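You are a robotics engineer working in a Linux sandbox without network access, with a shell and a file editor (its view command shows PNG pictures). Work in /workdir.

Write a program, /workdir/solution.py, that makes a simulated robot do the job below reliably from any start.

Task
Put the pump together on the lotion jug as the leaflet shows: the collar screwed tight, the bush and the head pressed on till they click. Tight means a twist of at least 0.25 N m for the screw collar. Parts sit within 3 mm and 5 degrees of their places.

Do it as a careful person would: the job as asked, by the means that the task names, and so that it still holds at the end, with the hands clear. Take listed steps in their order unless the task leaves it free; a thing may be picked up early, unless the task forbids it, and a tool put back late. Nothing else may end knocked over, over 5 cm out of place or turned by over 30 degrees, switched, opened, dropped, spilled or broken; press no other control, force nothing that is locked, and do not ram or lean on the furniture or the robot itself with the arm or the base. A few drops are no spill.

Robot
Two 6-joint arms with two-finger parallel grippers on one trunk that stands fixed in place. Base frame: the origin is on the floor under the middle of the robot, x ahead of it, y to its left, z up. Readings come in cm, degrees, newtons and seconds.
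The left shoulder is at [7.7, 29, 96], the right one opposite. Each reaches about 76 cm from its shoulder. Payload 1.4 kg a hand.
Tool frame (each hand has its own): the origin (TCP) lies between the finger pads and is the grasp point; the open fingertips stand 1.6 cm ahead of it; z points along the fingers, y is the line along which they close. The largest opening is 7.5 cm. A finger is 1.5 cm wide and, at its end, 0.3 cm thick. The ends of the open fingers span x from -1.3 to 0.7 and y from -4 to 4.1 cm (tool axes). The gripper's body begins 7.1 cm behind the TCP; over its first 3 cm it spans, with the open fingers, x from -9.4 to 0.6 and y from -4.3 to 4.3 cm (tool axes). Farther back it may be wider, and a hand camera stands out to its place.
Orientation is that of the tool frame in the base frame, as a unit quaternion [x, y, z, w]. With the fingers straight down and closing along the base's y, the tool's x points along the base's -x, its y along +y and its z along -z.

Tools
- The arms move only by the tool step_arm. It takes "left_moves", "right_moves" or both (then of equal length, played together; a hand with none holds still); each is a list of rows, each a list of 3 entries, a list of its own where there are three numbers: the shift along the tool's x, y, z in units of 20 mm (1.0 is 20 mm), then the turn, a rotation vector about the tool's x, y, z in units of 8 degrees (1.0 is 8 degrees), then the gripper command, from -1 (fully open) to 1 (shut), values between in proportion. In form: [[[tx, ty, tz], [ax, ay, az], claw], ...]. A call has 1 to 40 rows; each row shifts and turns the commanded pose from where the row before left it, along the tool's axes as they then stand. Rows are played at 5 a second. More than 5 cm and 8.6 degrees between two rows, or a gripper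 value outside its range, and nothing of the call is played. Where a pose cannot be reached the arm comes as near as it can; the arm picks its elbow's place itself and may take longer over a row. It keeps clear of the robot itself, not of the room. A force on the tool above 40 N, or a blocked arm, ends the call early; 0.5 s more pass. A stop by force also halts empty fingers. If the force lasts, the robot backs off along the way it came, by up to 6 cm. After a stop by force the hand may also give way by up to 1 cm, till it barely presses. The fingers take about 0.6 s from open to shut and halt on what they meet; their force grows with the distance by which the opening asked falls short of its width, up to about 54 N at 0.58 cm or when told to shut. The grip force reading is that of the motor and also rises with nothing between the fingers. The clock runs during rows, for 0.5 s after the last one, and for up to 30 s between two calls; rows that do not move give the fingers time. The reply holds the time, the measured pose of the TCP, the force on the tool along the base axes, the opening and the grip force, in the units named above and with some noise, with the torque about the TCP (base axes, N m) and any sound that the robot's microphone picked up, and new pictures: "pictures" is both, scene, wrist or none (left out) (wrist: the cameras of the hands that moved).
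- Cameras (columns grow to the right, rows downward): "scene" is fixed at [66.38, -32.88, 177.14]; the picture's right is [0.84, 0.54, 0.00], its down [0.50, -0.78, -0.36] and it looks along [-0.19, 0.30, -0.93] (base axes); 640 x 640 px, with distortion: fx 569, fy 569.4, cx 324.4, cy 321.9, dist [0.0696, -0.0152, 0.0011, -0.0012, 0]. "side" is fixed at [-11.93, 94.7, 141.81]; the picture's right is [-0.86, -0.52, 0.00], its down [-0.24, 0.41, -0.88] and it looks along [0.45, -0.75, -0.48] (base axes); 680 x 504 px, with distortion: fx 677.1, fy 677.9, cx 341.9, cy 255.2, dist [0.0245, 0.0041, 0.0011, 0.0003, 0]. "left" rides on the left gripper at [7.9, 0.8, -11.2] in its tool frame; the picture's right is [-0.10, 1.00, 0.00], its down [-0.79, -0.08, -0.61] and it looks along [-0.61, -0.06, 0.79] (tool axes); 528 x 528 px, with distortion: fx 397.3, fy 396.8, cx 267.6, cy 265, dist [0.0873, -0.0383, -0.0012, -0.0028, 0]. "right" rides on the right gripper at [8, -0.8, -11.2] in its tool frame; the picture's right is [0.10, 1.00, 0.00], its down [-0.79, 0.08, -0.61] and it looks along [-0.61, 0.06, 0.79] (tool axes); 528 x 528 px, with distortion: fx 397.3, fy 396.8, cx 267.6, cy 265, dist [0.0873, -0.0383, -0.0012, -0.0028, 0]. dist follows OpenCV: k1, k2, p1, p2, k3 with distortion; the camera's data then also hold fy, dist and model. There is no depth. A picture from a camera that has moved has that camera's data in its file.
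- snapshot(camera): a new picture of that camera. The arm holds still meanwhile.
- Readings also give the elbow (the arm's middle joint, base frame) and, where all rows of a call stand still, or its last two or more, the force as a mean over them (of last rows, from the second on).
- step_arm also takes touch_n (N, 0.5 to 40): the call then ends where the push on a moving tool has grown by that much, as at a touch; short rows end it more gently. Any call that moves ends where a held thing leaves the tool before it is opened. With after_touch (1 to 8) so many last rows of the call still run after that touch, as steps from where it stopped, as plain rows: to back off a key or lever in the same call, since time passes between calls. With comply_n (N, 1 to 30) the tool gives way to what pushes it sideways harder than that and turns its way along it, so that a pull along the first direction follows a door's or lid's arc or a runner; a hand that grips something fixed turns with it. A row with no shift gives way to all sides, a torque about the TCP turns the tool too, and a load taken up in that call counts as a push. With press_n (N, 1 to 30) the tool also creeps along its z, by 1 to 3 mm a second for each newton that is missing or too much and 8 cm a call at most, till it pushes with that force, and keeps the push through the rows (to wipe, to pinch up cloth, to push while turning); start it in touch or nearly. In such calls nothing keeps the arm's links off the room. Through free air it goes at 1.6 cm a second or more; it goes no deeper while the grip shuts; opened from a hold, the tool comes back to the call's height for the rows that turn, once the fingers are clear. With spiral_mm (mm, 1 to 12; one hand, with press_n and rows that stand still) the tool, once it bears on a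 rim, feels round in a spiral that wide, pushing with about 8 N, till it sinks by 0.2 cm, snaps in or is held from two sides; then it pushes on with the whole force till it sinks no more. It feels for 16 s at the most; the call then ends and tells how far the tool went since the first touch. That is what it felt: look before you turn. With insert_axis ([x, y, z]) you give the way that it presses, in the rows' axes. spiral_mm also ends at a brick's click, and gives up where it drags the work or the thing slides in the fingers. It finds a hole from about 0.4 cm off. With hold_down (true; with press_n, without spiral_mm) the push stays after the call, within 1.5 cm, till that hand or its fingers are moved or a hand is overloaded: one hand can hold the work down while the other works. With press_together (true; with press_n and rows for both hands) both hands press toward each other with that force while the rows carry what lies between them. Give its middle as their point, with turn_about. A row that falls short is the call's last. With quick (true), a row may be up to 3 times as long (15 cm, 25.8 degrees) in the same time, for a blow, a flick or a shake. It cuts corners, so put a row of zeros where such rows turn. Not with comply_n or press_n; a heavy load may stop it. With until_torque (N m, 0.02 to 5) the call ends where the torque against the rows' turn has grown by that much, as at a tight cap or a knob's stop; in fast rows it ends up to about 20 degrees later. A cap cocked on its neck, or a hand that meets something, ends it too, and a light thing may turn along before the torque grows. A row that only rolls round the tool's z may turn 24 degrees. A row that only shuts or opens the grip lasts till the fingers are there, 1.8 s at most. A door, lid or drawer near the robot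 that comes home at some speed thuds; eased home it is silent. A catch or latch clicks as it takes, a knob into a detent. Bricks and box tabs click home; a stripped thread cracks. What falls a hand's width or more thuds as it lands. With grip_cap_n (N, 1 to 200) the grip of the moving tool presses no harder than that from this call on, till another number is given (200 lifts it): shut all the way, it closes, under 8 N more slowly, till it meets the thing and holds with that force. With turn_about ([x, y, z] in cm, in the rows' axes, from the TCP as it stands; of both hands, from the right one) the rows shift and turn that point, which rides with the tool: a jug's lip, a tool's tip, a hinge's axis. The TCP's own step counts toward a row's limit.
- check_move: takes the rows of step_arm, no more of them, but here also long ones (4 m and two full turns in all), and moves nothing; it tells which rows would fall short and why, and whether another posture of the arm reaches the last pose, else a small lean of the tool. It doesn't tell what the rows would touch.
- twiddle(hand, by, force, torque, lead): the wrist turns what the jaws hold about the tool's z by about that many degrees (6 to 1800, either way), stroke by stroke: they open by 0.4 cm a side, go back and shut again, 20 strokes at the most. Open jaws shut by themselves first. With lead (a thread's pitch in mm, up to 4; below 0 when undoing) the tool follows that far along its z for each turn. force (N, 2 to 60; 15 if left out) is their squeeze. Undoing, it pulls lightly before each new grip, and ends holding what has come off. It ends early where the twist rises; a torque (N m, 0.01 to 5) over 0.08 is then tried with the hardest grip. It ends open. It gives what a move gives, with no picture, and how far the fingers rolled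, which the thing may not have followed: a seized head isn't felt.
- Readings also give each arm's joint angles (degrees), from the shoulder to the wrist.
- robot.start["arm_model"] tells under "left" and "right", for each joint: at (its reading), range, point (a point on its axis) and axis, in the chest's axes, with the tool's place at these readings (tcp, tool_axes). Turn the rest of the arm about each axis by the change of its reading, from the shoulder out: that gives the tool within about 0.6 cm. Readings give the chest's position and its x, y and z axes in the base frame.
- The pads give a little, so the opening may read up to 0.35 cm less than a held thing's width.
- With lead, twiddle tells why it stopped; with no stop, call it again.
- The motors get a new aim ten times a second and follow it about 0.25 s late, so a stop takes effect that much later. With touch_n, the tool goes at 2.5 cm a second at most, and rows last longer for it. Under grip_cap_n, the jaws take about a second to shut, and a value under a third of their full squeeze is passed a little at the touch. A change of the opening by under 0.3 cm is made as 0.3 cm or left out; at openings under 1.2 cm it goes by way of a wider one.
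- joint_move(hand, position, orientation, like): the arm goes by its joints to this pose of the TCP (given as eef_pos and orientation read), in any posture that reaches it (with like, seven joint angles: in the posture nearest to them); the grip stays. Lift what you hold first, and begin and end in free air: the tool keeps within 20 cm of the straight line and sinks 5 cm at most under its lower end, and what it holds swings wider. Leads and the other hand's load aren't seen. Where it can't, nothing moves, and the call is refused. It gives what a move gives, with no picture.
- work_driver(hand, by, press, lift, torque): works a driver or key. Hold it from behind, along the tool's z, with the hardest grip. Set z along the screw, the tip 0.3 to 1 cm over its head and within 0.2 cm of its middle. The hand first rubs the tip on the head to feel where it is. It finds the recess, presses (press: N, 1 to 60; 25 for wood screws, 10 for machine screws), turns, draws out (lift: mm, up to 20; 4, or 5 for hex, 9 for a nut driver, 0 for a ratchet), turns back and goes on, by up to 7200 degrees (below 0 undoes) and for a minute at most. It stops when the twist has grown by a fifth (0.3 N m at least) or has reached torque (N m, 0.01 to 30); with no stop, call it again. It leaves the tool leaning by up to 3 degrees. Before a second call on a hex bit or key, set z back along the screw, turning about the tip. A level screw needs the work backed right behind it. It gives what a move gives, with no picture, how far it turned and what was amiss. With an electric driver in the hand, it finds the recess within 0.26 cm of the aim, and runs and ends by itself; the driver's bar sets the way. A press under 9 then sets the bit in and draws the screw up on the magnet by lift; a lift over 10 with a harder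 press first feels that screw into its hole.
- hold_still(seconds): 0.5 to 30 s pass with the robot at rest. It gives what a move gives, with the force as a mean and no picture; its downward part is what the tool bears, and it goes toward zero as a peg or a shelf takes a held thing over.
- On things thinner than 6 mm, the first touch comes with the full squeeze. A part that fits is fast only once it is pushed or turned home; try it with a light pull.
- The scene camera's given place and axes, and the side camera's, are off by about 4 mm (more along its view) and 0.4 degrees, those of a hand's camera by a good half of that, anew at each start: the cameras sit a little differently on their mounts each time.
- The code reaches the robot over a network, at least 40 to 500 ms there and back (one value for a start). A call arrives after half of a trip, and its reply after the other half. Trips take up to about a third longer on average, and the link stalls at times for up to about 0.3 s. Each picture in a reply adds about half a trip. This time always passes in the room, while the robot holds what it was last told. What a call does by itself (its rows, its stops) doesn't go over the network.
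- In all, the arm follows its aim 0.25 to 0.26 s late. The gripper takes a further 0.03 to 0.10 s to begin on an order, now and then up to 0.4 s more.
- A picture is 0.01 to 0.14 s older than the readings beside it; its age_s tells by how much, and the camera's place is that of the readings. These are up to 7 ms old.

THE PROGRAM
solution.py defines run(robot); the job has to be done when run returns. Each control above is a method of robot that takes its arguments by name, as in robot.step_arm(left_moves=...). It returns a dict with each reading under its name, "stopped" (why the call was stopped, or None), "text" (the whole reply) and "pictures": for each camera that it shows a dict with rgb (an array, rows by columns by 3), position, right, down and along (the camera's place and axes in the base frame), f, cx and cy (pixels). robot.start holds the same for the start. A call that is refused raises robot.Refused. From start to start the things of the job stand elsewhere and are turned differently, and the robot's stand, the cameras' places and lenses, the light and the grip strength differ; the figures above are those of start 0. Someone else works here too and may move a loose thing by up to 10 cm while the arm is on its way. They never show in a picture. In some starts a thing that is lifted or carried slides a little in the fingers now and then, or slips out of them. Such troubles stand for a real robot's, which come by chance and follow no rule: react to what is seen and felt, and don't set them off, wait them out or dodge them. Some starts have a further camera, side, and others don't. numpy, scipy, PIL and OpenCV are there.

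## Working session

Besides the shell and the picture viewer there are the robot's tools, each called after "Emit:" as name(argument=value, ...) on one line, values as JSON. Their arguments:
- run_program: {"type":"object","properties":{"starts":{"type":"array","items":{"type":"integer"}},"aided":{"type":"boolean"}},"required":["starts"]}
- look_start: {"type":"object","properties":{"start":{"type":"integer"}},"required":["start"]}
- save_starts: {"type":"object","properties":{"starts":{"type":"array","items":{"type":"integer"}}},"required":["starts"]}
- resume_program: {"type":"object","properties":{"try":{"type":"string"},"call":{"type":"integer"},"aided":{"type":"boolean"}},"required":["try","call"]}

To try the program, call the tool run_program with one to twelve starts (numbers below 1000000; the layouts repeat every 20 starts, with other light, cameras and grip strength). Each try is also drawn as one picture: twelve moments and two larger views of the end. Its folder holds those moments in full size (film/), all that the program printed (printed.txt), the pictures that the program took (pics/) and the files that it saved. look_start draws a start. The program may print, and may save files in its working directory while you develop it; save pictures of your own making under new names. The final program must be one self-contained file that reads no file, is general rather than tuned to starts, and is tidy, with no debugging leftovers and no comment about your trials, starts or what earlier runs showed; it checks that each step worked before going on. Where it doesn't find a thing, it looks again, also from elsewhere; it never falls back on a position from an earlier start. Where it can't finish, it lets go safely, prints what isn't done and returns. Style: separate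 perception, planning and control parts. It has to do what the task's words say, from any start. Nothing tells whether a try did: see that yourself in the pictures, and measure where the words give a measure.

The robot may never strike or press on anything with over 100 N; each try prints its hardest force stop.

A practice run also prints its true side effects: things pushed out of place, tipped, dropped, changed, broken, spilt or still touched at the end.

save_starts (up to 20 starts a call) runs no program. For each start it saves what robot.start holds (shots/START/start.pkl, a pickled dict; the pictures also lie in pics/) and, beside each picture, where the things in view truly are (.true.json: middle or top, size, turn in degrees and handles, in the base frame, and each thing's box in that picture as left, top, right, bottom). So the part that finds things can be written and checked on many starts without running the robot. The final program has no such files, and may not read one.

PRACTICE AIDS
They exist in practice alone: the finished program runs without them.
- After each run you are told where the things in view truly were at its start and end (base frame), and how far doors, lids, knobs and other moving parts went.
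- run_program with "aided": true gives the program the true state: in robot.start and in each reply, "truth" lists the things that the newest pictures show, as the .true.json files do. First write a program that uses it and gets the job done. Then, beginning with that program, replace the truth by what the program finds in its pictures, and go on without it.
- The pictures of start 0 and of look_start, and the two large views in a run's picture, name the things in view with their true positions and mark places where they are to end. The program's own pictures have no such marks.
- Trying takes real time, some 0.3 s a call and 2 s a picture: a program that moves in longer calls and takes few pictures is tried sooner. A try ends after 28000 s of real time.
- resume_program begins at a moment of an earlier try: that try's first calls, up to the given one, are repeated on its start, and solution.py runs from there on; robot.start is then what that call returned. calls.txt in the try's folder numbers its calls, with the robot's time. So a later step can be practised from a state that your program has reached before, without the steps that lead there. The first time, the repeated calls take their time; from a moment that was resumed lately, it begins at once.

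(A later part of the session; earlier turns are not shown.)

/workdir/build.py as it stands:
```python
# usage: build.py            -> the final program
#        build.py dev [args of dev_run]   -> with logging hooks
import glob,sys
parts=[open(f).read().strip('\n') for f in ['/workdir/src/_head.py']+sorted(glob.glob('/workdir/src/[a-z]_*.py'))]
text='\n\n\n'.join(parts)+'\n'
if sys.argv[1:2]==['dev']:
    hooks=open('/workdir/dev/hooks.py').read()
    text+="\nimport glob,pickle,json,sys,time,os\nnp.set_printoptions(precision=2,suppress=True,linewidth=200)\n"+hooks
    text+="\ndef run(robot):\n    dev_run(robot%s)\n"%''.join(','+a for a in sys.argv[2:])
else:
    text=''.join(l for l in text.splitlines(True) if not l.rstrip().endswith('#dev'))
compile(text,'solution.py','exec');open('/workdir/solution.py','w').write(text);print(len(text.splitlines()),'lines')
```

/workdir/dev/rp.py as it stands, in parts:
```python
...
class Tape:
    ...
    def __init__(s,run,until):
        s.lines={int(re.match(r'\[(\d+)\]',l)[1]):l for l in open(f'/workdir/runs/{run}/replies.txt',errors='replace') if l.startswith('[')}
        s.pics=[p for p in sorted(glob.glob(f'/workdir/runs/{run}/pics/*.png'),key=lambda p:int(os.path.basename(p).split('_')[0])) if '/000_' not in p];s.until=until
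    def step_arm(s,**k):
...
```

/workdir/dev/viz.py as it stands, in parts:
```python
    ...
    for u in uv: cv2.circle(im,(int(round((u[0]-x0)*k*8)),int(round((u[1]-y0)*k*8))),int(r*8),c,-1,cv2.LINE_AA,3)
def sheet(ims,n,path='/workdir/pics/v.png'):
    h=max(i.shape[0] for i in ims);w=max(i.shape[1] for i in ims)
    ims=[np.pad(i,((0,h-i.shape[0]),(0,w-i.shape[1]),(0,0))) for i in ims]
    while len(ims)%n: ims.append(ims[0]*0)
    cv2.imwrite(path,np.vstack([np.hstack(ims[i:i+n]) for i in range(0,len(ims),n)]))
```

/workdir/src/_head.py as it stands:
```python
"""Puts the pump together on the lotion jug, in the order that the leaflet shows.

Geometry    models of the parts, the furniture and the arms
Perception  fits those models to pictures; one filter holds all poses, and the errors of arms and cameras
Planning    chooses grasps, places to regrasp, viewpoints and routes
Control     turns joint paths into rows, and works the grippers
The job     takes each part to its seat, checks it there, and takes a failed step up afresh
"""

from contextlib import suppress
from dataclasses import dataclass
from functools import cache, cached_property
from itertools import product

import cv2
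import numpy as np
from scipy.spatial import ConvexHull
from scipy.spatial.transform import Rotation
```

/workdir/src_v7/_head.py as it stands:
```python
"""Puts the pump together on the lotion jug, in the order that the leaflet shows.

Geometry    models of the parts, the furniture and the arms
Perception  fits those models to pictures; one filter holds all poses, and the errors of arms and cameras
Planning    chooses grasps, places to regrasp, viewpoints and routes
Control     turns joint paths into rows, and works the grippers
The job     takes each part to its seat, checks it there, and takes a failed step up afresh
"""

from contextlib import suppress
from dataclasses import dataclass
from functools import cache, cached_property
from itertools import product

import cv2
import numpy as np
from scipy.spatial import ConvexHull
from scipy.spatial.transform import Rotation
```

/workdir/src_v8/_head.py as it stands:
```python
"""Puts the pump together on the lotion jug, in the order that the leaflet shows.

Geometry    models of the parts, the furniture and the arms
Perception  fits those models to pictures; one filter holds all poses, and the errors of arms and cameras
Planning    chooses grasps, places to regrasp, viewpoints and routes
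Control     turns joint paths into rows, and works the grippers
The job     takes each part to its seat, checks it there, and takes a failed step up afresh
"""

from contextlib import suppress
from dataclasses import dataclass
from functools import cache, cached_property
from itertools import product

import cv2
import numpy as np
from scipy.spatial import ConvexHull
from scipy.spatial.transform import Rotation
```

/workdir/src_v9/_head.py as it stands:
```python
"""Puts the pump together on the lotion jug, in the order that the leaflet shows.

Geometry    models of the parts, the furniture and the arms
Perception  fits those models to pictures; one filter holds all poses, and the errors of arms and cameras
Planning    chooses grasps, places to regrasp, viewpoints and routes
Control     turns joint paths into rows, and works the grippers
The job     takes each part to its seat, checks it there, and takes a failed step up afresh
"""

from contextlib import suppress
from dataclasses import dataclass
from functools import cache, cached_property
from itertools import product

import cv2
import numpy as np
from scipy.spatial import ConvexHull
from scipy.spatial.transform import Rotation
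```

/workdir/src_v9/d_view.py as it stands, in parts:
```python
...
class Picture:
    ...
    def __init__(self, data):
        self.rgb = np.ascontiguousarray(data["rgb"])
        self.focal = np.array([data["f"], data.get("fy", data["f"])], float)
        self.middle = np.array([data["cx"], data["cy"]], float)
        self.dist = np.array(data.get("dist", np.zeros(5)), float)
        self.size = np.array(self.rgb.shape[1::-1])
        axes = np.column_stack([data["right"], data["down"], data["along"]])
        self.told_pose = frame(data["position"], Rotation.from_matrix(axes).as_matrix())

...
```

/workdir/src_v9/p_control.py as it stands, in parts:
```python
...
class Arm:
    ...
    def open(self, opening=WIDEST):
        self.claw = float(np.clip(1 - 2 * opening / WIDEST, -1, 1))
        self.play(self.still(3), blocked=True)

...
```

Emit:
run_program(starts=[400,401,402,403,404,405,406,407,408,409,410,416])

```text
start 400: the program ran to its end; ended at 1031 s after 514 calls; force stops 0; side effects: none; picture: runs/048_start400/film.png
truly, at the start (base frame, cm): neck gasket middle [40.5, 14.1, 75.7], turned -87.0 degrees; pump barrel middle [53.3, 12.4, 76.5], turned 94.0 degrees; steel ball middle [49.6, 34.1, 75.5], turned -85.0 degrees; pump spring middle [34.6, 32.7, 77.0], turned -92.0 degrees; pump piston middle [44.9, 29.1, 78.3], turned 63.0 degrees; blue ball middle [36.7, -37.3, 75.4], turned -35.0 degrees; lock clip middle [62.8, -36.5, 75.0], turned 19.0 degrees; guide bush middle [47.0, -24.0, 75.7], turned 98.0 degrees; screw collar middle [53.6, -18.5, 75.9], turned 55.0 degrees; pump head middle [43.3, -40.0, 76.2], turned -123.0 degrees; parts board middle [45.4, -29.6, 75.0], turned -83.0 degrees; parts board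 middle [47.0, 21.5, 76.1], turned -87.0 degrees
truly, at the end (base frame, cm): neck gasket middle [47.5, -3.0, 86.7], turned -54.0 degrees; pump barrel middle [47.5, -2.9, 82.1], turned 72.0 degrees; pump spring middle [47.4, -2.9, 83.4], turned 162.0 degrees; pump piston middle [47.5, -2.9, 89.1], turned 17.0 degrees; blue ball middle [47.5, -2.9, 91.8], turned 22.0 degrees; lock clip middle [48.3, -3.0, 90.2], turned -94.0 degrees; guide bush middle [47.5, -2.9, 88.3], turned 115.0 degrees; screw collar middle [47.5, -3.0, 86.3], turned -114.0 degrees; pump head middle [45.7, -2.8, 92.6], turned -93.0 degrees; parts board middle [45.4, -29.6, 75.0], turned -83.0 degrees; parts board middle [47.0, 21.5, 76.1], turned -87.0 degrees
The pump is together.

start 401: the program ran to its end; ended at 1155 s after 508 calls; force stops 0; side effects: none; picture: runs/048_start401/film.png
truly, at the start (base frame, cm): neck gasket middle [45.5, 12.3, 75.7], turned -81.0 degrees; pump barrel middle [38.0, 27.2, 76.5], turned 72.0 degrees; steel ball middle [51.3, 31.7, 75.5], turned -58.0 degrees; pump spring middle [58.5, 29.8, 77.0], turned 47.0 degrees; pump piston middle [51.4, 8.1, 78.3], turned 15.0 degrees; blue ball middle [56.3, -46.9, 75.4], turned -100.0 degrees; lock clip middle [55.3, -37.9, 75.8], turned 166.0 degrees; guide bush middle [56.7, -30.5, 75.7], turned 62.0 degrees; screw collar middle [62.0, -24.9, 75.8], turned -103.0 degrees; pump head middle [45.5, -39.9, 76.2], turned 84.0 degrees; parts board middle [51.3, 20.4, 76.1], turned -81.0 degrees; parts board middle [57.1, -37.5, 75.0], turned -104.0 degrees
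truly, at the end (base frame, cm): neck gasket middle [52.5, -7.9, 86.7], turned -37.0 degrees; pump barrel middle [52.5, -7.9, 82.1], turned 29.0 degrees; steel ball middle [52.5, -7.9, 81.2], turned 43.0 degrees; pump spring middle [52.6, -7.9, 83.4], turned -2.0 degrees; pump piston middle [52.6, -7.9, 89.1], turned 5.0 degrees; blue ball middle [52.5, -7.9, 91.8], turned -62.0 degrees; lock clip middle [53.3, -7.9, 90.2], turned -92.0 degrees; guide bush middle [52.5, -7.9, 88.3], turned 79.0 degrees; screw collar middle [52.5, -8.0, 86.3], turned 55.0 degrees; pump head middle [50.7, -7.8, 92.6], turned -93.0 degrees; parts board middle [57.1, -37.5, 75.0], turned -104.0 degrees; parts board middle [51.3, 20.4, 76.1], turned -81.0 degrees
barrel: the barrel met something on its way down
The pump is together.

start 402: the program ran to its end; ended at 1504 s after 633 calls; force stops 0; side effects: none; picture: runs/048_start402/film.png
truly, at the start (base frame, cm): neck gasket middle [28.4, 20.1, 75.7], turned -94.0 degrees; pump barrel middle [49.9, 37.2, 76.4], turned 31.0 degrees; steel ball middle [31.1, 30.6, 75.5], turned -147.0 degrees; pump spring middle [48.3, 28.7, 77.0], turned 16.0 degrees; pump piston middle [37.7, 27.1, 78.3], turned -4.0 degrees; blue ball middle [32.8, -26.8, 75.4], turned 0.0 degrees; lock clip middle [35.5, -32.3, 75.8], turned 159.0 degrees; guide bush middle [36.9, -11.2, 75.6], turned 178.0 degrees; screw collar middle [29.3, -18.8, 75.9], turned 73.0 degrees; pump head middle [44.2, -31.2, 76.2], turned 54.0 degrees; lotion jug middle [37.5, 2.0, 80.9], turned -90.0 degrees; parts board middle [35.9, 26.6, 76.1], turned -94.0 degrees; jug holder middle [37.5, 2.0, 75.5], turned -90.0 degrees; parts board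 middle [37.4, -26.0, 75.0], turned -97.0 degrees
truly, at the end (base frame, cm): neck gasket middle [37.5, 2.0, 86.7], turned -35.0 degrees; pump barrel middle [37.5, 2.0, 82.1], turned -4.0 degrees; steel ball middle [37.5, 2.0, 81.2], turned -41.0 degrees; pump spring middle [37.5, 2.0, 83.4], turned 128.0 degrees; pump piston middle [37.6, 2.0, 89.1], turned -56.0 degrees; blue ball middle [37.5, 2.0, 91.8], turned 51.0 degrees; lock clip middle [38.3, 1.9, 90.2], turned -91.0 degrees; guide bush middle [37.5, 2.0, 88.3], turned 127.0 degrees; screw collar middle [37.5, 2.0, 86.3], turned -49.0 degrees; pump head middle [35.7, 2.1, 92.6], turned -94.0 degrees; parts board middle [35.9, 26.6, 76.1], turned -94.0 degrees; parts board middle [37.4, -26.0, 75.0], turned -97.0 degrees
spring: the spring does not lie as it seemed to
clip: the clip does not lie as it seemed to
head: stopped in row 8 (right hand): the held thing left the tool; the commanded pose is now the measured one
head: the head does not lie as it seemed to
The pump is together.

start 403: the program ran to its end; ended at 1005 s after 465 calls; force stops 0; side effects: none; picture: runs/048_start403/film.png
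truly, at the start (base frame, cm): neck gasket middle [38.2, 20.5, 75.7], turned -91.0 degrees; pump barrel middle [69.6, 33.1, 75.7], turned 173.0 degrees; steel ball middle [57.3, 38.2, 75.5], turned -23.0 degrees; pump spring middle [34.1, 31.2, 77.0], turned -96.0 degrees; pump piston middle [49.0, 37.7, 78.3], turned 34.0 degrees; blue ball middle [53.8, -35.6, 75.4], turned -73.0 degrees; lock clip middle [39.3, -39.7, 75.8], turned -52.0 degrees; guide bush middle [52.7, -18.2, 74.9], turned 100.0 degrees; screw collar middle [43.0, -26.7, 75.9], turned 25.0 degrees; pump head middle [50.1, -43.1, 76.2], turned -46.0 degrees; lotion jug middle [47.5, -3.0, 80.9], turned -90.0 degrees; parts board middle [45.3, 27.3, 76.1], turned -91.0 degrees; parts board middle [46.2, -34.3, 75.0], turned -88.0 degrees; jug holder middle [47.5, -3.0, 75.5], turned -90.0 degrees
truly, at the end (base frame, cm): neck gasket middle [47.5, -2.9, 86.7], turned -43.0 degrees; pump barrel middle [47.5, -3.0, 82.1], turned 110.0 degrees; steel ball middle [47.5, -3.0, 81.2], turned -84.0 degrees; pump spring middle [47.4, -3.0, 83.4], turned -89.0 degrees; pump piston middle [47.5, -3.0, 89.1], turned -21.0 degrees; lock clip middle [48.2, -3.0, 90.2], turned -95.0 degrees; guide bush middle [47.5, -3.0, 88.3], turned 96.0 degrees; screw collar middle [47.5, -3.0, 86.3], turned -135.0 degrees; pump head middle [45.7, -2.9, 92.6], turned -93.0 degrees; parts board middle [46.2, -34.3, 75.0], turned -88.0 degrees; parts board middle [45.3, 27.3, 76.1], turned -91.0 degrees
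The pump is together.

start 404: the program ran to its end; ended at 1054 s after 515 calls; force stops 0; side effects: none; picture: runs/048_start404/film.png
truly, at the start (base frame, cm): neck gasket middle [39.4, 22.2, 75.7], turned -101.0 degrees; pump barrel middle [60.7, 30.1, 76.4], turned -57.0 degrees; steel ball middle [34.6, 25.7, 75.5], turned 74.0 degrees; pump spring middle [40.6, 27.6, 77.0], turned -95.0 degrees; pump piston middle [46.0, 25.6, 78.3], turned 149.0 degrees; blue ball middle [39.8, -36.9, 75.4], turned -20.0 degrees; lock clip middle [48.3, -31.1, 75.8], turned -72.0 degrees; guide bush middle [54.6, -18.5, 75.7], turned 126.0 degrees; screw collar middle [61.5, -17.9, 75.6], turned 179.0 degrees; pump head middle [58.1, -34.6, 76.2], turned 42.0 degrees; lotion jug middle [47.5, 2.0, 80.9], turned -90.0 degrees; jug holder middle [47.5, 2.0, 75.5], turned -90.0 degrees; parts board middle [48.7, -31.1, 75.0], turned -87.0 degrees; parts board middle [47.5, 27.8, 76.1], turned -101.0 degrees
truly, at the end (base frame, cm): neck gasket middle [47.5, 2.0, 86.7], turned -145.0 degrees; pump barrel middle [47.5, 2.0, 82.1], turned -26.0 degrees; steel ball middle [47.5, 2.0, 81.2], turned 45.0 degrees; pump spring middle [47.6, 2.0, 83.4], turned -110.0 degrees; pump piston middle [47.5, 2.0, 89.1], turned 126.0 degrees; blue ball middle [47.5, 2.0, 91.8], turned 54.0 degrees; lock clip middle [48.3, 1.9, 90.2], turned -92.0 degrees; guide bush middle [47.5, 2.0, 88.3], turned 154.0 degrees; screw collar middle [47.5, 2.0, 86.3], turned 9.0 degrees; pump head middle [45.7, 2.1, 92.6], turned -92.0 degrees; parts board middle [48.7, -31.1, 75.0], turned -87.0 degrees; parts board middle [47.5, 27.8, 76.1], turned -101.0 degrees
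gasket: a pose is out of reach
The pump is together.

start 405: the program ran to its end; ended at 1070 s after 530 calls; force stops 0; side effects: none; picture: runs/048_start405/film.png
truly, at the start (base frame, cm): neck gasket middle [34.0, 29.9, 75.7], turned -96.0 degrees; pump barrel middle [57.2, 43.8, 75.8], turned 76.0 degrees; steel ball middle [37.2, 40.6, 75.5], turned 71.0 degrees; pump spring middle [50.5, 19.8, 75.2], turned 173.0 degrees; pump piston middle [39.6, 33.7, 78.3], turned -108.0 degrees; blue ball middle [37.9, -17.2, 75.4], turned -177.0 degrees; lock clip middle [45.3, -21.7, 75.8], turned 95.0 degrees; guide bush middle [28.6, -20.5, 75.5], turned 81.0 degrees; screw collar middle [55.5, -34.2, 75.7], turned 176.0 degrees; pump head middle [55.6, -22.5, 75.4], turned -87.0 degrees; parts board middle [43.0, -22.2, 75.0], turned -92.0 degrees; parts board middle [41.7, 36.1, 76.1], turned -96.0 degrees
truly, at the end (base frame, cm): neck gasket middle [42.5, 7.1, 86.7], turned 151.0 degrees; pump barrel middle [42.5, 7.1, 82.1], turned -5.0 degrees; steel ball middle [42.5, 7.1, 81.2], turned 16.0 degrees; pump spring middle [42.4, 7.1, 83.4], turned -2.0 degrees; pump piston middle [42.5, 7.1, 89.1], turned -157.0 degrees; lock clip middle [43.2, 7.0, 90.2], turned -93.0 degrees; guide bush middle [42.5, 7.1, 88.3], turned -20.0 degrees; screw collar middle [42.5, 7.0, 86.3], turned 55.0 degrees; pump head middle [40.7, 7.2, 92.6], turned -94.0 degrees; parts board middle [41.7, 36.1, 76.1], turned -96.0 degrees; parts board middle [43.0, -22.2, 75.0], turned -92.0 degrees
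spring: the spring does not lie as it seemed to
The pump is together.

start 406: the program ran to its end; ended at 1043 s after 464 calls; force stops 0; side effects: none; picture: runs/048_start406/film.png
truly, at the start (base frame, cm): neck gasket middle [36.0, 24.0, 75.7], turned -97.0 degrees; pump barrel middle [44.1, 28.6, 76.5], turned 105.0 degrees; steel ball middle [54.5, 27.8, 75.5], turned 71.0 degrees; pump spring middle [36.0, 29.4, 77.0], turned -79.0 degrees; pump piston middle [52.3, 18.9, 78.3], turned -106.0 degrees; blue ball middle [37.2, -40.5, 75.4], turned -159.0 degrees; lock clip middle [46.2, -31.6, 75.8], turned 147.0 degrees; guide bush middle [40.6, -20.0, 75.3], turned 119.0 degrees; screw collar middle [50.0, -19.8, 75.8], turned -69.0 degrees; pump head middle [54.7, -28.1, 76.2], turned -88.0 degrees; parts board middle [48.3, -33.3, 75.0], turned -86.0 degrees; parts board middle [43.8, 30.1, 76.1], turned -97.0 degrees
truly, at the end (base frame, cm): neck gasket middle [42.5, -3.0, 86.7], turned -44.0 degrees; pump barrel middle [42.5, -3.0, 82.1], turned 40.0 degrees; steel ball middle [42.5, -3.0, 81.2], turned -23.0 degrees; pump spring middle [42.5, -3.0, 83.4], turned -124.0 degrees; pump piston middle [42.6, -3.0, 89.1], turned -141.0 degrees; blue ball middle [42.5, -3.0, 91.8], turned -111.0 degrees; lock clip middle [43.3, -3.0, 90.2], turned -93.0 degrees; guide bush middle [42.5, -3.0, 88.3], turned 71.0 degrees; screw collar middle [42.5, -3.0, 86.3], turned 60.0 degrees; pump head middle [40.7, -2.9, 92.6], turned -93.0 degrees; parts board middle [43.8, 30.1, 76.1], turned -97.0 degrees; parts board middle [48.3, -33.3, 75.0], turned -86.0 degrees
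bush: the bush does not lie as it seemed to
clip: the clip does not sit right
The pump is together.

start 407: the program ran to its end; ended at 969 s after 447 calls; force stops 0; side effects: none; picture: runs/048_start407/film.png
truly, at the start (base frame, cm): neck gasket middle [38.1, 21.9, 75.7], turned -94.0 degrees; pump barrel middle [57.8, 16.8, 76.4], turned -80.0 degrees; steel ball middle [42.3, 18.5, 75.5], turned 163.0 degrees; pump spring middle [54.3, 25.7, 77.0], turned -1.0 degrees; pump piston middle [41.1, 34.5, 78.3], turned 139.0 degrees; blue ball middle [58.4, -30.0, 74.6], turned -58.0 degrees; lock clip middle [33.7, -40.1, 75.8], turned -40.0 degrees; guide bush middle [37.2, -19.7, 75.7], turned -23.0 degrees; screw collar middle [46.7, -18.4, 75.8], turned 28.0 degrees; pump head middle [53.9, -40.7, 76.2], turned -171.0 degrees; lotion jug middle [42.5, -3.0, 80.9], turned -90.0 degrees; jug holder middle [42.5, -3.0, 75.5], turned -90.0 degrees; parts board middle [42.5, -32.0, 75.0], turned -90.0 degrees; parts board middle [45.5, 28.4, 76.1], turned -94.0 degrees
truly, at the end (base frame, cm): neck gasket middle [42.5, -3.0, 86.7], turned -31.0 degrees; pump barrel middle [42.6, -3.0, 82.1], turned -7.0 degrees; steel ball middle [42.6, -3.0, 81.2], turned 164.0 degrees; pump spring middle [42.6, -2.9, 83.4], turned -39.0 degrees; pump piston middle [42.6, -3.0, 89.1], turned 78.0 degrees; blue ball middle [42.7, -3.0, 91.8], turned -18.0 degrees; lock clip middle [43.3, -3.1, 90.2], turned -95.0 degrees; guide bush middle [42.6, -3.0, 88.3], turned -20.0 degrees; screw collar middle [42.5, -3.0, 86.3], turned 161.0 degrees; pump head middle [40.8, -2.9, 92.6], turned -93.0 degrees; parts board middle [42.5, -32.0, 75.0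], turned -90.0 degrees; parts board middle [45.5, 28.4, 76.1], turned -94.0 degrees
The pump is together.

start 408: the program ran to its end; ended at 1182 s after 505 calls; force stops 0; side effects: none; picture: runs/048_start408/film.png
truly, at the start (base frame, cm): neck gasket middle [44.9, 20.8, 75.7], turned -86.0 degrees; pump barrel middle [76.9, 30.3, 75.7], turned 159.0 degrees; steel ball middle [62.5, 22.9, 75.5], turned -8.0 degrees; pump spring middle [49.6, 28.0, 77.0], turned -166.0 degrees; pump piston middle [40.5, 35.2, 78.3], turned 40.0 degrees; blue ball middle [41.4, -39.3, 75.4], turned -84.0 degrees; lock clip middle [50.3, -30.3, 75.8], turned -150.0 degrees; guide bush middle [40.0, -34.5, 75.7], turned -76.0 degrees; screw collar middle [40.6, -26.2, 75.8], turned -41.0 degrees; pump head middle [68.5, -35.4, 75.3], turned 114.0 degrees; lotion jug middle [52.5, -3.0, 80.9], turned -90.0 degrees; jug holder middle [52.5, -3.0, 75.5], turned -90.0 degrees; parts board middle [51.5, 28.2, 76.1], turned -86.0 degrees
truly, at the end (base frame, cm): neck gasket middle [52.5, -3.0, 86.7], turned -30.0 degrees; pump barrel middle [52.5, -3.0, 82.1], turned 87.0 degrees; steel ball middle [52.5, -3.0, 81.2], turned -69.0 degrees; pump spring middle [52.4, -2.9, 83.4], turned 166.0 degrees; pump piston middle [52.5, -3.0, 89.1], turned 38.0 degrees; blue ball middle [52.5, -3.0, 91.8], turned -64.0 degrees; lock clip middle [53.2, -3.1, 90.2], turned -93.0 degrees; guide bush middle [52.5, -3.0, 88.3], turned -70.0 degrees; screw collar middle [52.5, -3.0, 86.3], turned -148.0 degrees; pump head middle [50.6, -3.0, 92.6], turned -91.0 degrees; parts board middle [52.2, -35.6, 75.0], turned -104.0 degrees; parts board middle [51.5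, 28.2, 76.1], turned -86.0 degrees
The pump is together.

start 409: the program ran to its end; ended at 939 s after 459 calls; force stops 0; side effects: none; picture: runs/048_start409/film.png
truly, at the start (base frame, cm): neck gasket middle [38.5, 21.2, 75.7], turned -88.0 degrees; pump barrel middle [47.4, 25.2, 76.5], turned 97.0 degrees; steel ball middle [58.1, 14.9, 74.7], turned -51.0 degrees; pump spring middle [57.3, 22.4, 77.0], turned -113.0 degrees; pump piston middle [55.7, 32.4, 78.3], turned 180.0 degrees; blue ball middle [43.3, -38.1, 75.4], turned -124.0 degrees; lock clip middle [49.8, -32.3, 75.8], turned 170.0 degrees; guide bush middle [60.9, -20.2, 75.7], turned -107.0 degrees; screw collar middle [42.7, -23.1, 75.9], turned 149.0 degrees; pump head middle [50.1, -39.4, 76.2], turned -113.0 degrees; lotion jug middle [47.5, -3.0, 80.9], turned -90.0 degrees; jug holder middle [47.5, -3.0, 75.5], turned -90.0 degrees; parts board middle [47.2, -29.0, 75.0], turned -96.0 degrees; parts board middle [45.3, 28.4, 76.1], turned -88.0 degrees
truly, at the end (base frame, cm): neck gasket middle [47.5, -2.9, 86.7], turned -46.0 degrees; pump barrel middle [47.5, -2.9, 82.1], turned 37.0 degrees; pump spring middle [47.5, -2.9, 83.4], turned -149.0 degrees; pump piston middle [47.6, -2.9, 89.1], turned 135.0 degrees; blue ball middle [47.6, -2.9, 91.8], turned -81.0 degrees; lock clip middle [48.3, -2.9, 90.2], turned -90.0 degrees; guide bush middle [47.5, -2.9, 88.3], turned -92.0 degrees; screw collar middle [47.5, -3.0, 86.3], turned -12.0 degrees; pump head middle [45.7, -2.8, 92.6], turned -93.0 degrees; parts board middle [45.3, 28.4, 76.1], turned -88.0 degrees; parts board middle [47.2, -29.0, 75.0], turned -96.0 degrees
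The pump is together.

start 410: the program ran to its end; ended at 975 s after 458 calls; force stops 0; side effects: none; picture: runs/048_start410/film.png
truly, at the start (base frame, cm): neck gasket middle [29.5, 18.5, 75.7], turned -100.0 degrees; pump barrel middle [47.0, 18.6, 76.4], turned 60.0 degrees; steel ball middle [40.5, 24.5, 75.5], turned 129.0 degrees; pump spring middle [43.6, 32.9, 77.0], turned 96.0 degrees; pump piston middle [44.6, 10.3, 78.3], turned 119.0 degrees; blue ball middle [34.5, -34.5, 75.4], turned 44.0 degrees; lock clip middle [34.1, -40.5, 75.8], turned -152.0 degrees; guide bush middle [27.1, -30.8, 75.7], turned -11.0 degrees; screw collar middle [30.8, -48.9, 75.9], turned 134.0 degrees; pump head middle [51.0, -42.9, 76.2], turned 136.0 degrees; lotion jug middle [37.5, -8.0, 80.9], turned -90.0 degrees; parts board middle [38.2, -36.9, 75.0], turned -86.0 degrees; jug holder middle [37.5, -8.0, 75.5], turned -90.0 degrees; parts board middle [37.6, 24.2, 76.1], turned -100.0 degrees
truly, at the end (base frame, cm): neck gasket middle [37.5, -7.9, 86.7], turned -36.0 degrees; pump barrel middle [37.4, -8.0, 82.1], turned -2.0 degrees; steel ball middle [37.4, -8.0, 81.2], turned 89.0 degrees; pump spring middle [37.5, -7.9, 83.4], turned 27.0 degrees; pump piston middle [37.5, -8.0, 89.1], turned 94.0 degrees; blue ball middle [37.4, -8.0, 91.8], turned 110.0 degrees; lock clip middle [38.1, -8.0, 90.2], turned -92.0 degrees; guide bush middle [37.4, -8.0, 88.3], turned -37.0 degrees; screw collar middle [37.5, -8.0, 86.3], turned 13.0 degrees; pump head middle [35.6, -7.9, 92.6], turned -93.0 degrees; parts board middle [38.2, -36.9, 75.0], turned -86.0 degrees; parts board middle [37.6, 24.2, 76.1], turned -100.0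 degrees; lotion jug middle [37.5, -8.0, 80.9], turned -93.0 degrees
The pump is together.

start 416: the program ran to its end; ended at 1177 s after 478 calls; force stops 0; side effects: none; picture: runs/048_start416/film.png
truly, at the start (base frame, cm): neck gasket middle [35.3, 17.3, 75.7], turned -94.0 degrees; pump barrel middle [53.9, 15.9, 76.4], turned 122.0 degrees; steel ball middle [48.4, 33.9, 75.5], turned 108.0 degrees; pump spring middle [35.8, 31.6, 77.0], turned -80.0 degrees; pump piston middle [61.3, 34.0, 75.1], turned 85.0 degrees; blue ball middle [32.4, -38.4, 75.4], turned -112.0 degrees; lock clip middle [35.9, -27.5, 75.8], turned -15.0 degrees; guide bush middle [45.2, -20.7, 75.7], turned 122.0 degrees; screw collar middle [29.4, -31.3, 75.9], turned -173.0 degrees; pump head middle [58.3, -33.7, 75.4], turned -177.0 degrees; lotion jug middle [42.5, -3.0, 80.9], turned -90.0 degrees; jug holder middle [42.5, -3.0, 75.5], turned -90.0 degrees; parts board middle [42.5, -32.0, 75.0], turned -90.0 degrees; parts board middle [42.8, 23.8, 76.1], turned -94.0 degrees
truly, at the end (base frame, cm): neck gasket middle [42.5, -2.9, 86.7], turned -44.0 degrees; pump barrel middle [42.5, -2.9, 82.1], turned 88.0 degrees; steel ball middle [42.5, -2.9, 81.2], turned 43.0 degrees; pump piston middle [42.5, -2.9, 89.1], turned 98.0 degrees; blue ball middle [42.5, -2.8, 91.8], turned -46.0 degrees; lock clip middle [43.2, -3.0, 90.2], turned -95.0 degrees; guide bush middle [42.5, -2.9, 88.3], turned 146.0 degrees; screw collar middle [42.5, -3.0, 86.3], turned -54.0 degrees; pump head middle [40.7, -2.8, 92.6], turned -93.0 degrees; parts board middle [42.5, -32.0, 75.0], turned -90.0 degrees; parts board middle [42.8, 23.8, 76.1],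 turned -94.0 degrees
The pump is together.
```

View /workdir/runs/048_start402/film.png

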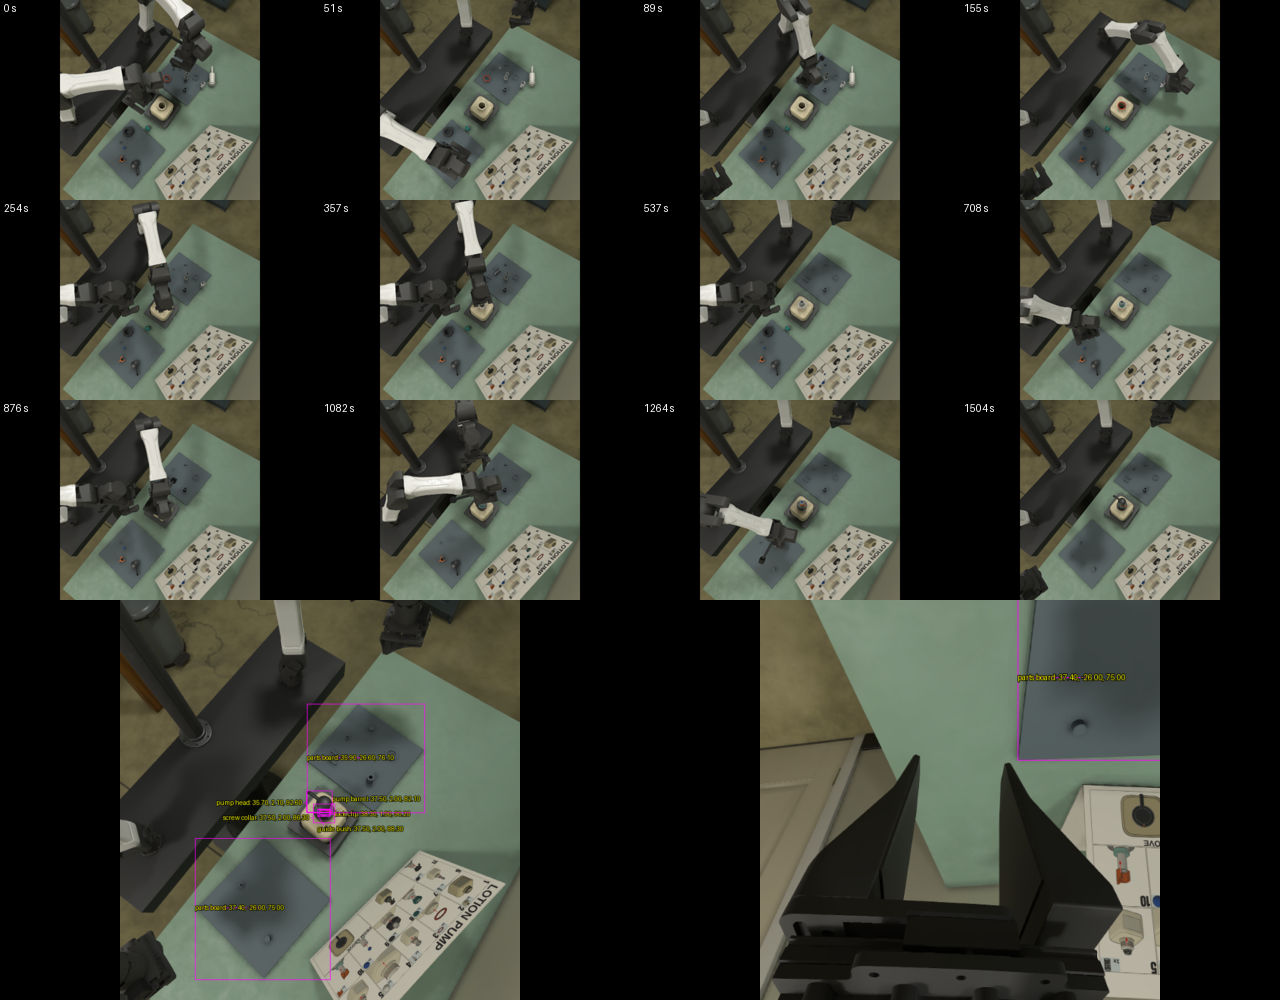

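```bash
cd /workdir; ls runs/048_start402 runs/048_start402/film; ls runs/048_start402/pics | wc -l; head -30 runs/048_start402/calls.txt; grep -n -i 'left the tool\|thud' runs/048_start*/calls.txt | cut -c1-250
```

```text
runs/048_start402:
calls.txt
film
film.png
pics
printed.txt
solution.py

runs/048_start402/film:
00_0s.png
01_51s.png
02_89s.png
03_155s.png
04_254s.png
05_357s.png
06_537s.png
07_708s.png
08_876s.png
09_1082s.png
10_1264s.png
11_1504s.png
470
1 3.5 s step_arm
2 3.9 s snapshot
3 9.3 s step_arm
4 9.7 s snapshot
5 10.3 s snapshot
6 17.3 s step_arm
7 17.6 s snapshot
8 26.0 s step_arm
9 26.3 s snapshot
10 33.7 s step_arm
11 34.0 s snapshot
12 40.8 s step_arm
13 46.0 s step_arm
14 46.4 s snapshot
15 50.8 s step_arm
16 51.1 s snapshot
17 57.4 s step_arm
18 57.7 s snapshot
19 63.8 s step_arm
20 64.1 s snapshot
21 67.9 s step_arm
22 68.2 s snapshot
23 75.4 s step_arm
24 81.4 s step_arm
25 81.7 s snapshot
26 84.7 s step_arm
27 85.0 s snapshot
28 88.6 s step_arm
29 89.0 s snapshot
30 90.9 s step_arm
```

```bash
cd /workdir && ls runs/048_start403/pics | sed -n '1,6p;300,306p'; cat runs/048_start403/pics/$(ls runs/048_start403/pics | grep json | sed -n 50p); cat > dev/atjug.py <<'E'
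# contact sheet of a try's hand pictures cropped round a point: python dev/atjug.py RUN x,y,z from to [half_cm]
import sys,glob,json,os,cv2,numpy as np
run=sys.argv[1];P=np.array(eval(sys.argv[2]),float);a,b=int(sys.argv[3]),int(sys.argv[4]);H=float(sys.argv[5]) if len(sys.argv)>5 else 3
out=[]
for p in sorted(glob.glob(f'/workdir/runs/{run}/pics/*.png'),key=lambda p:int(os.path.basename(p).split('_')[0])):
    n=int(os.path.basename(p).split('_')[0]);d=json.load(open(p[:-3]+'json'))
    if not a<=n<=b or 'position' not in d: continue
    v=np.array([d['right'],d['down'],d['along']])@(P-d['position'])
    if v[2]<3 or v[2]>30: continue
    u=v[:2]/v[2]*d['f']+[d['cx'],d['cy']]
    if u.min()<0 or u.max()>528: continue
    r=int(H/v[2]*d['f']);im=cv2.resize(cv2.getRectSubPix(cv2.imread(p),(2*r,2*r),tuple(map(float,u))),(160,160),interpolation=cv2.INTER_CUBIC)
    cv2.putText(im,os.path.basename(p)[:-4],(2,12),0,.4,(0,255,255));out.append(im)
out+= [out[0]*0]*(-len(out)%8)
cv2.imwrite('/workdir/pics/v.png',np.vstack([np.hstack(out[i:i+8]) for i in range(0,len(out),8)]));print(len(out))
E
python dev/atjug.py 048_start403 47.5,-3,92 150 240
```

```text
000_left.json
000_left.png
000_right.json
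000_right.png
000_scene.json
000_scene.png
447_right.png
449_right.json
449_right.png
452_right.json
452_right.png
455_right.json
455_right.png
{"position": [37.14, 5.09, 97.58], "right": [0.6579, 0.753, 0.0153], "down": [0.2748, -0.2589, 0.926], "along": [0.7012, -0.605, -0.3772], "f": 397.3, "cx": 267.6, "cy": 265.0, "fy": 396.8, "dist": [0.0873, -0.0383, -0.0012, -0.0028, 0], "model": "radial", "age_s": 0.064}24
```

View /workdir/pics/v.png

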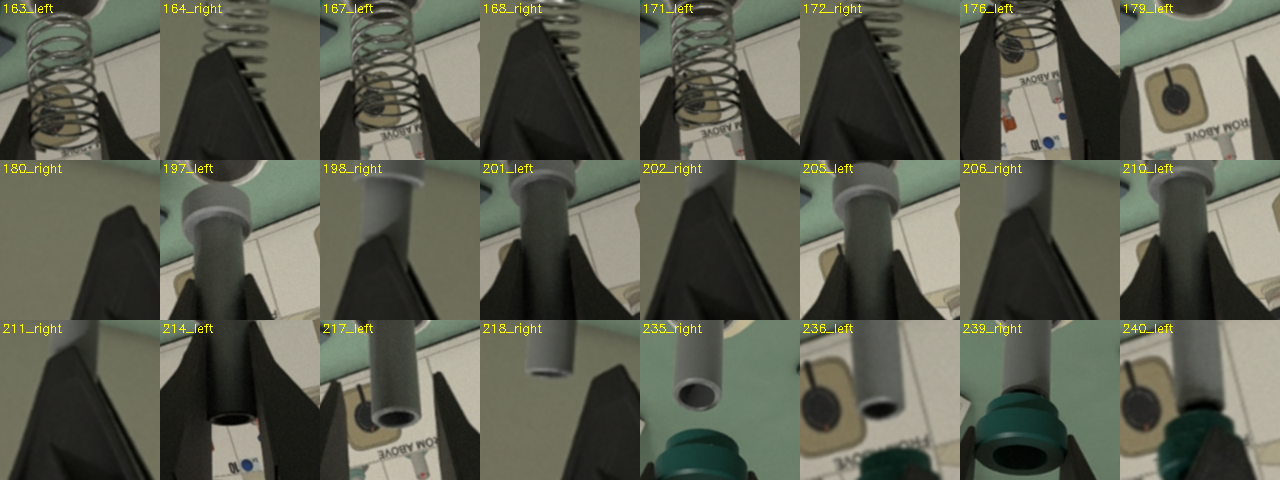

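```bash
cd /workdir && python dev/atjug.py 048_start403 47.5,-3,92.5 375 465 2.2 && cp pics/v.png pics/v1.png && python dev/atjug.py 048_start405 42.5,7.1,92.5 440 530 2.2 && python -c "
import cv2,numpy as np
cv2.imwrite('pics/v.png',np.vstack([cv2.imread('pics/v1.png'),cv2.imread('pics/v.png')]))"
```

```text
24
24
```

View /workdir/pics/v.png

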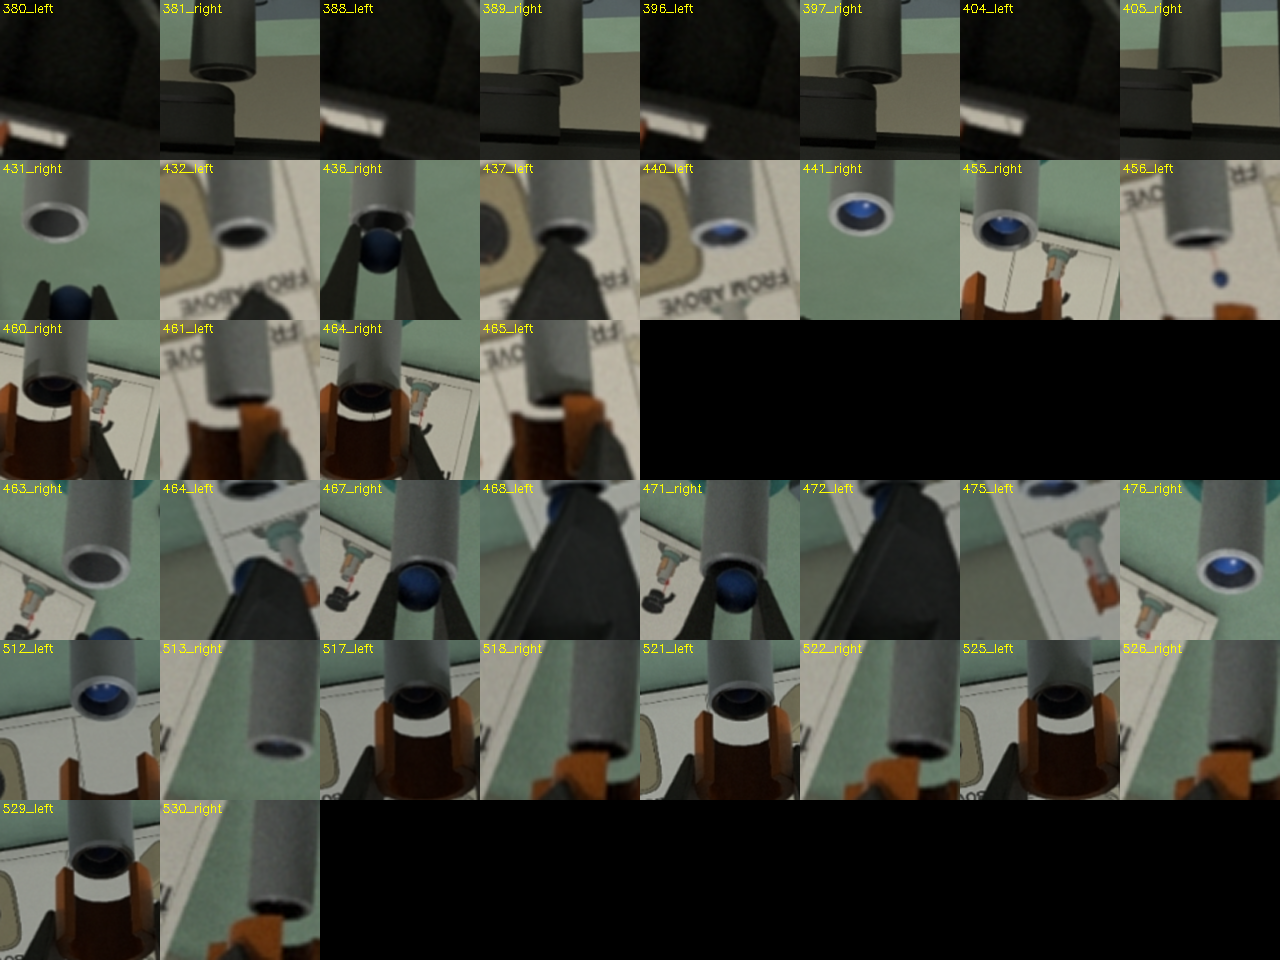

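```bash
cd /workdir && python dev/atjug.py 048_start400 47.5,-2.9,88.3 105 160 2.6 && cp pics/v.png pics/v1.png && python dev/atjug.py 048_start409 47.5,-2.9,88.3 100 150 2.6 && cp pics/v.png pics/v2.png && python dev/atjug.py 048_start416 42.5,-2.9,88.3 130 185 2.6 && python -c "
import cv2,numpy as np
cv2.imwrite('pics/v.png',np.vstack([cv2.imread('pics/v1.png'),cv2.imread('pics/v2.png'),cv2.imread('pics/v.png')]))"
```

```text
16
16
16
```

View /workdir/pics/v.png

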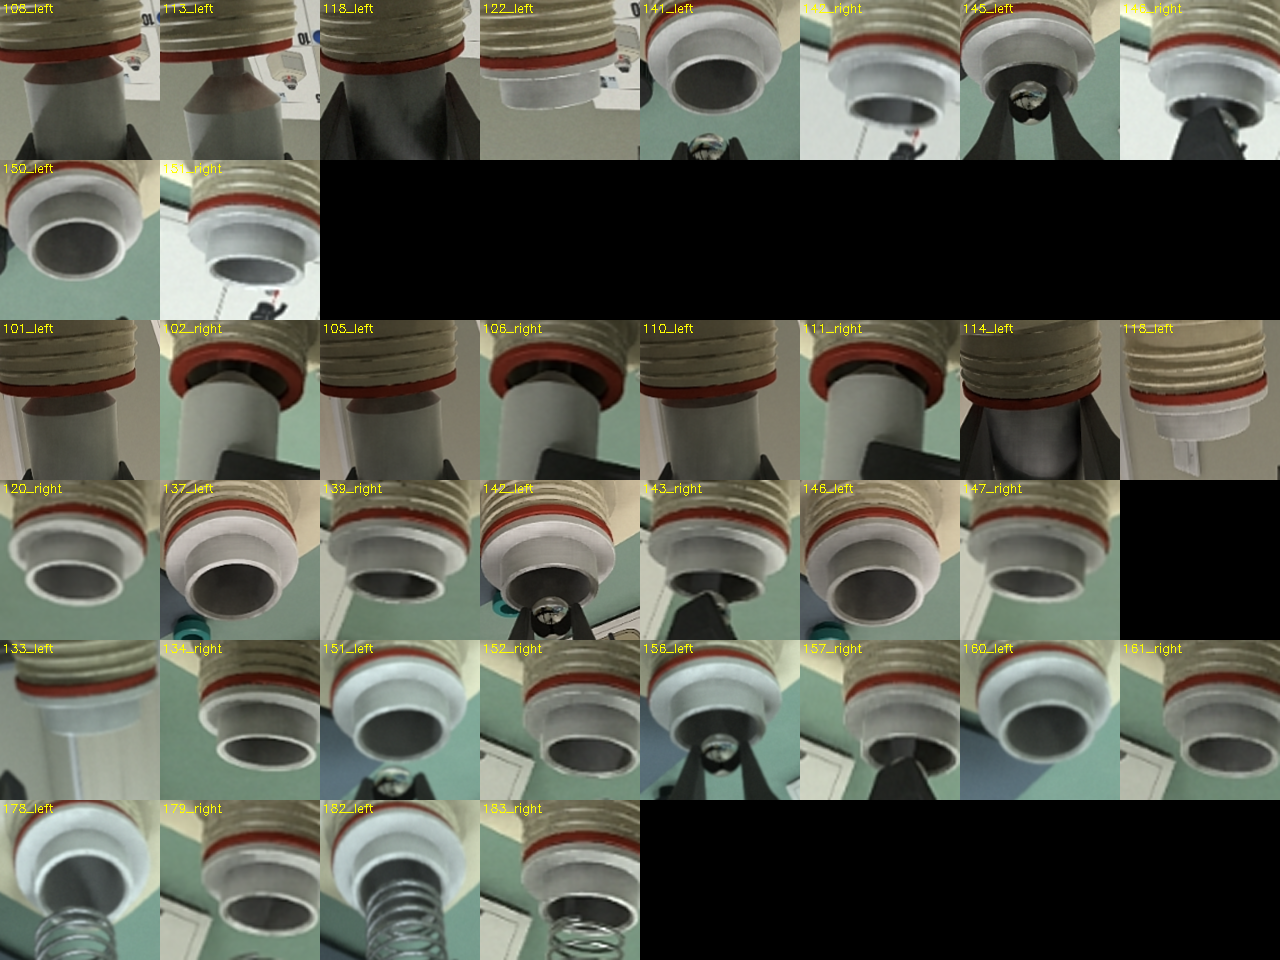

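```bash
cd /workdir && cp solution.py solution_final_v9.py && python build.py dev; df -h /workdir | tail -1; du -sh runs
```

```text
3015 lines
/dev/vda        252G   27G   55G  33% /
24G	runs
```

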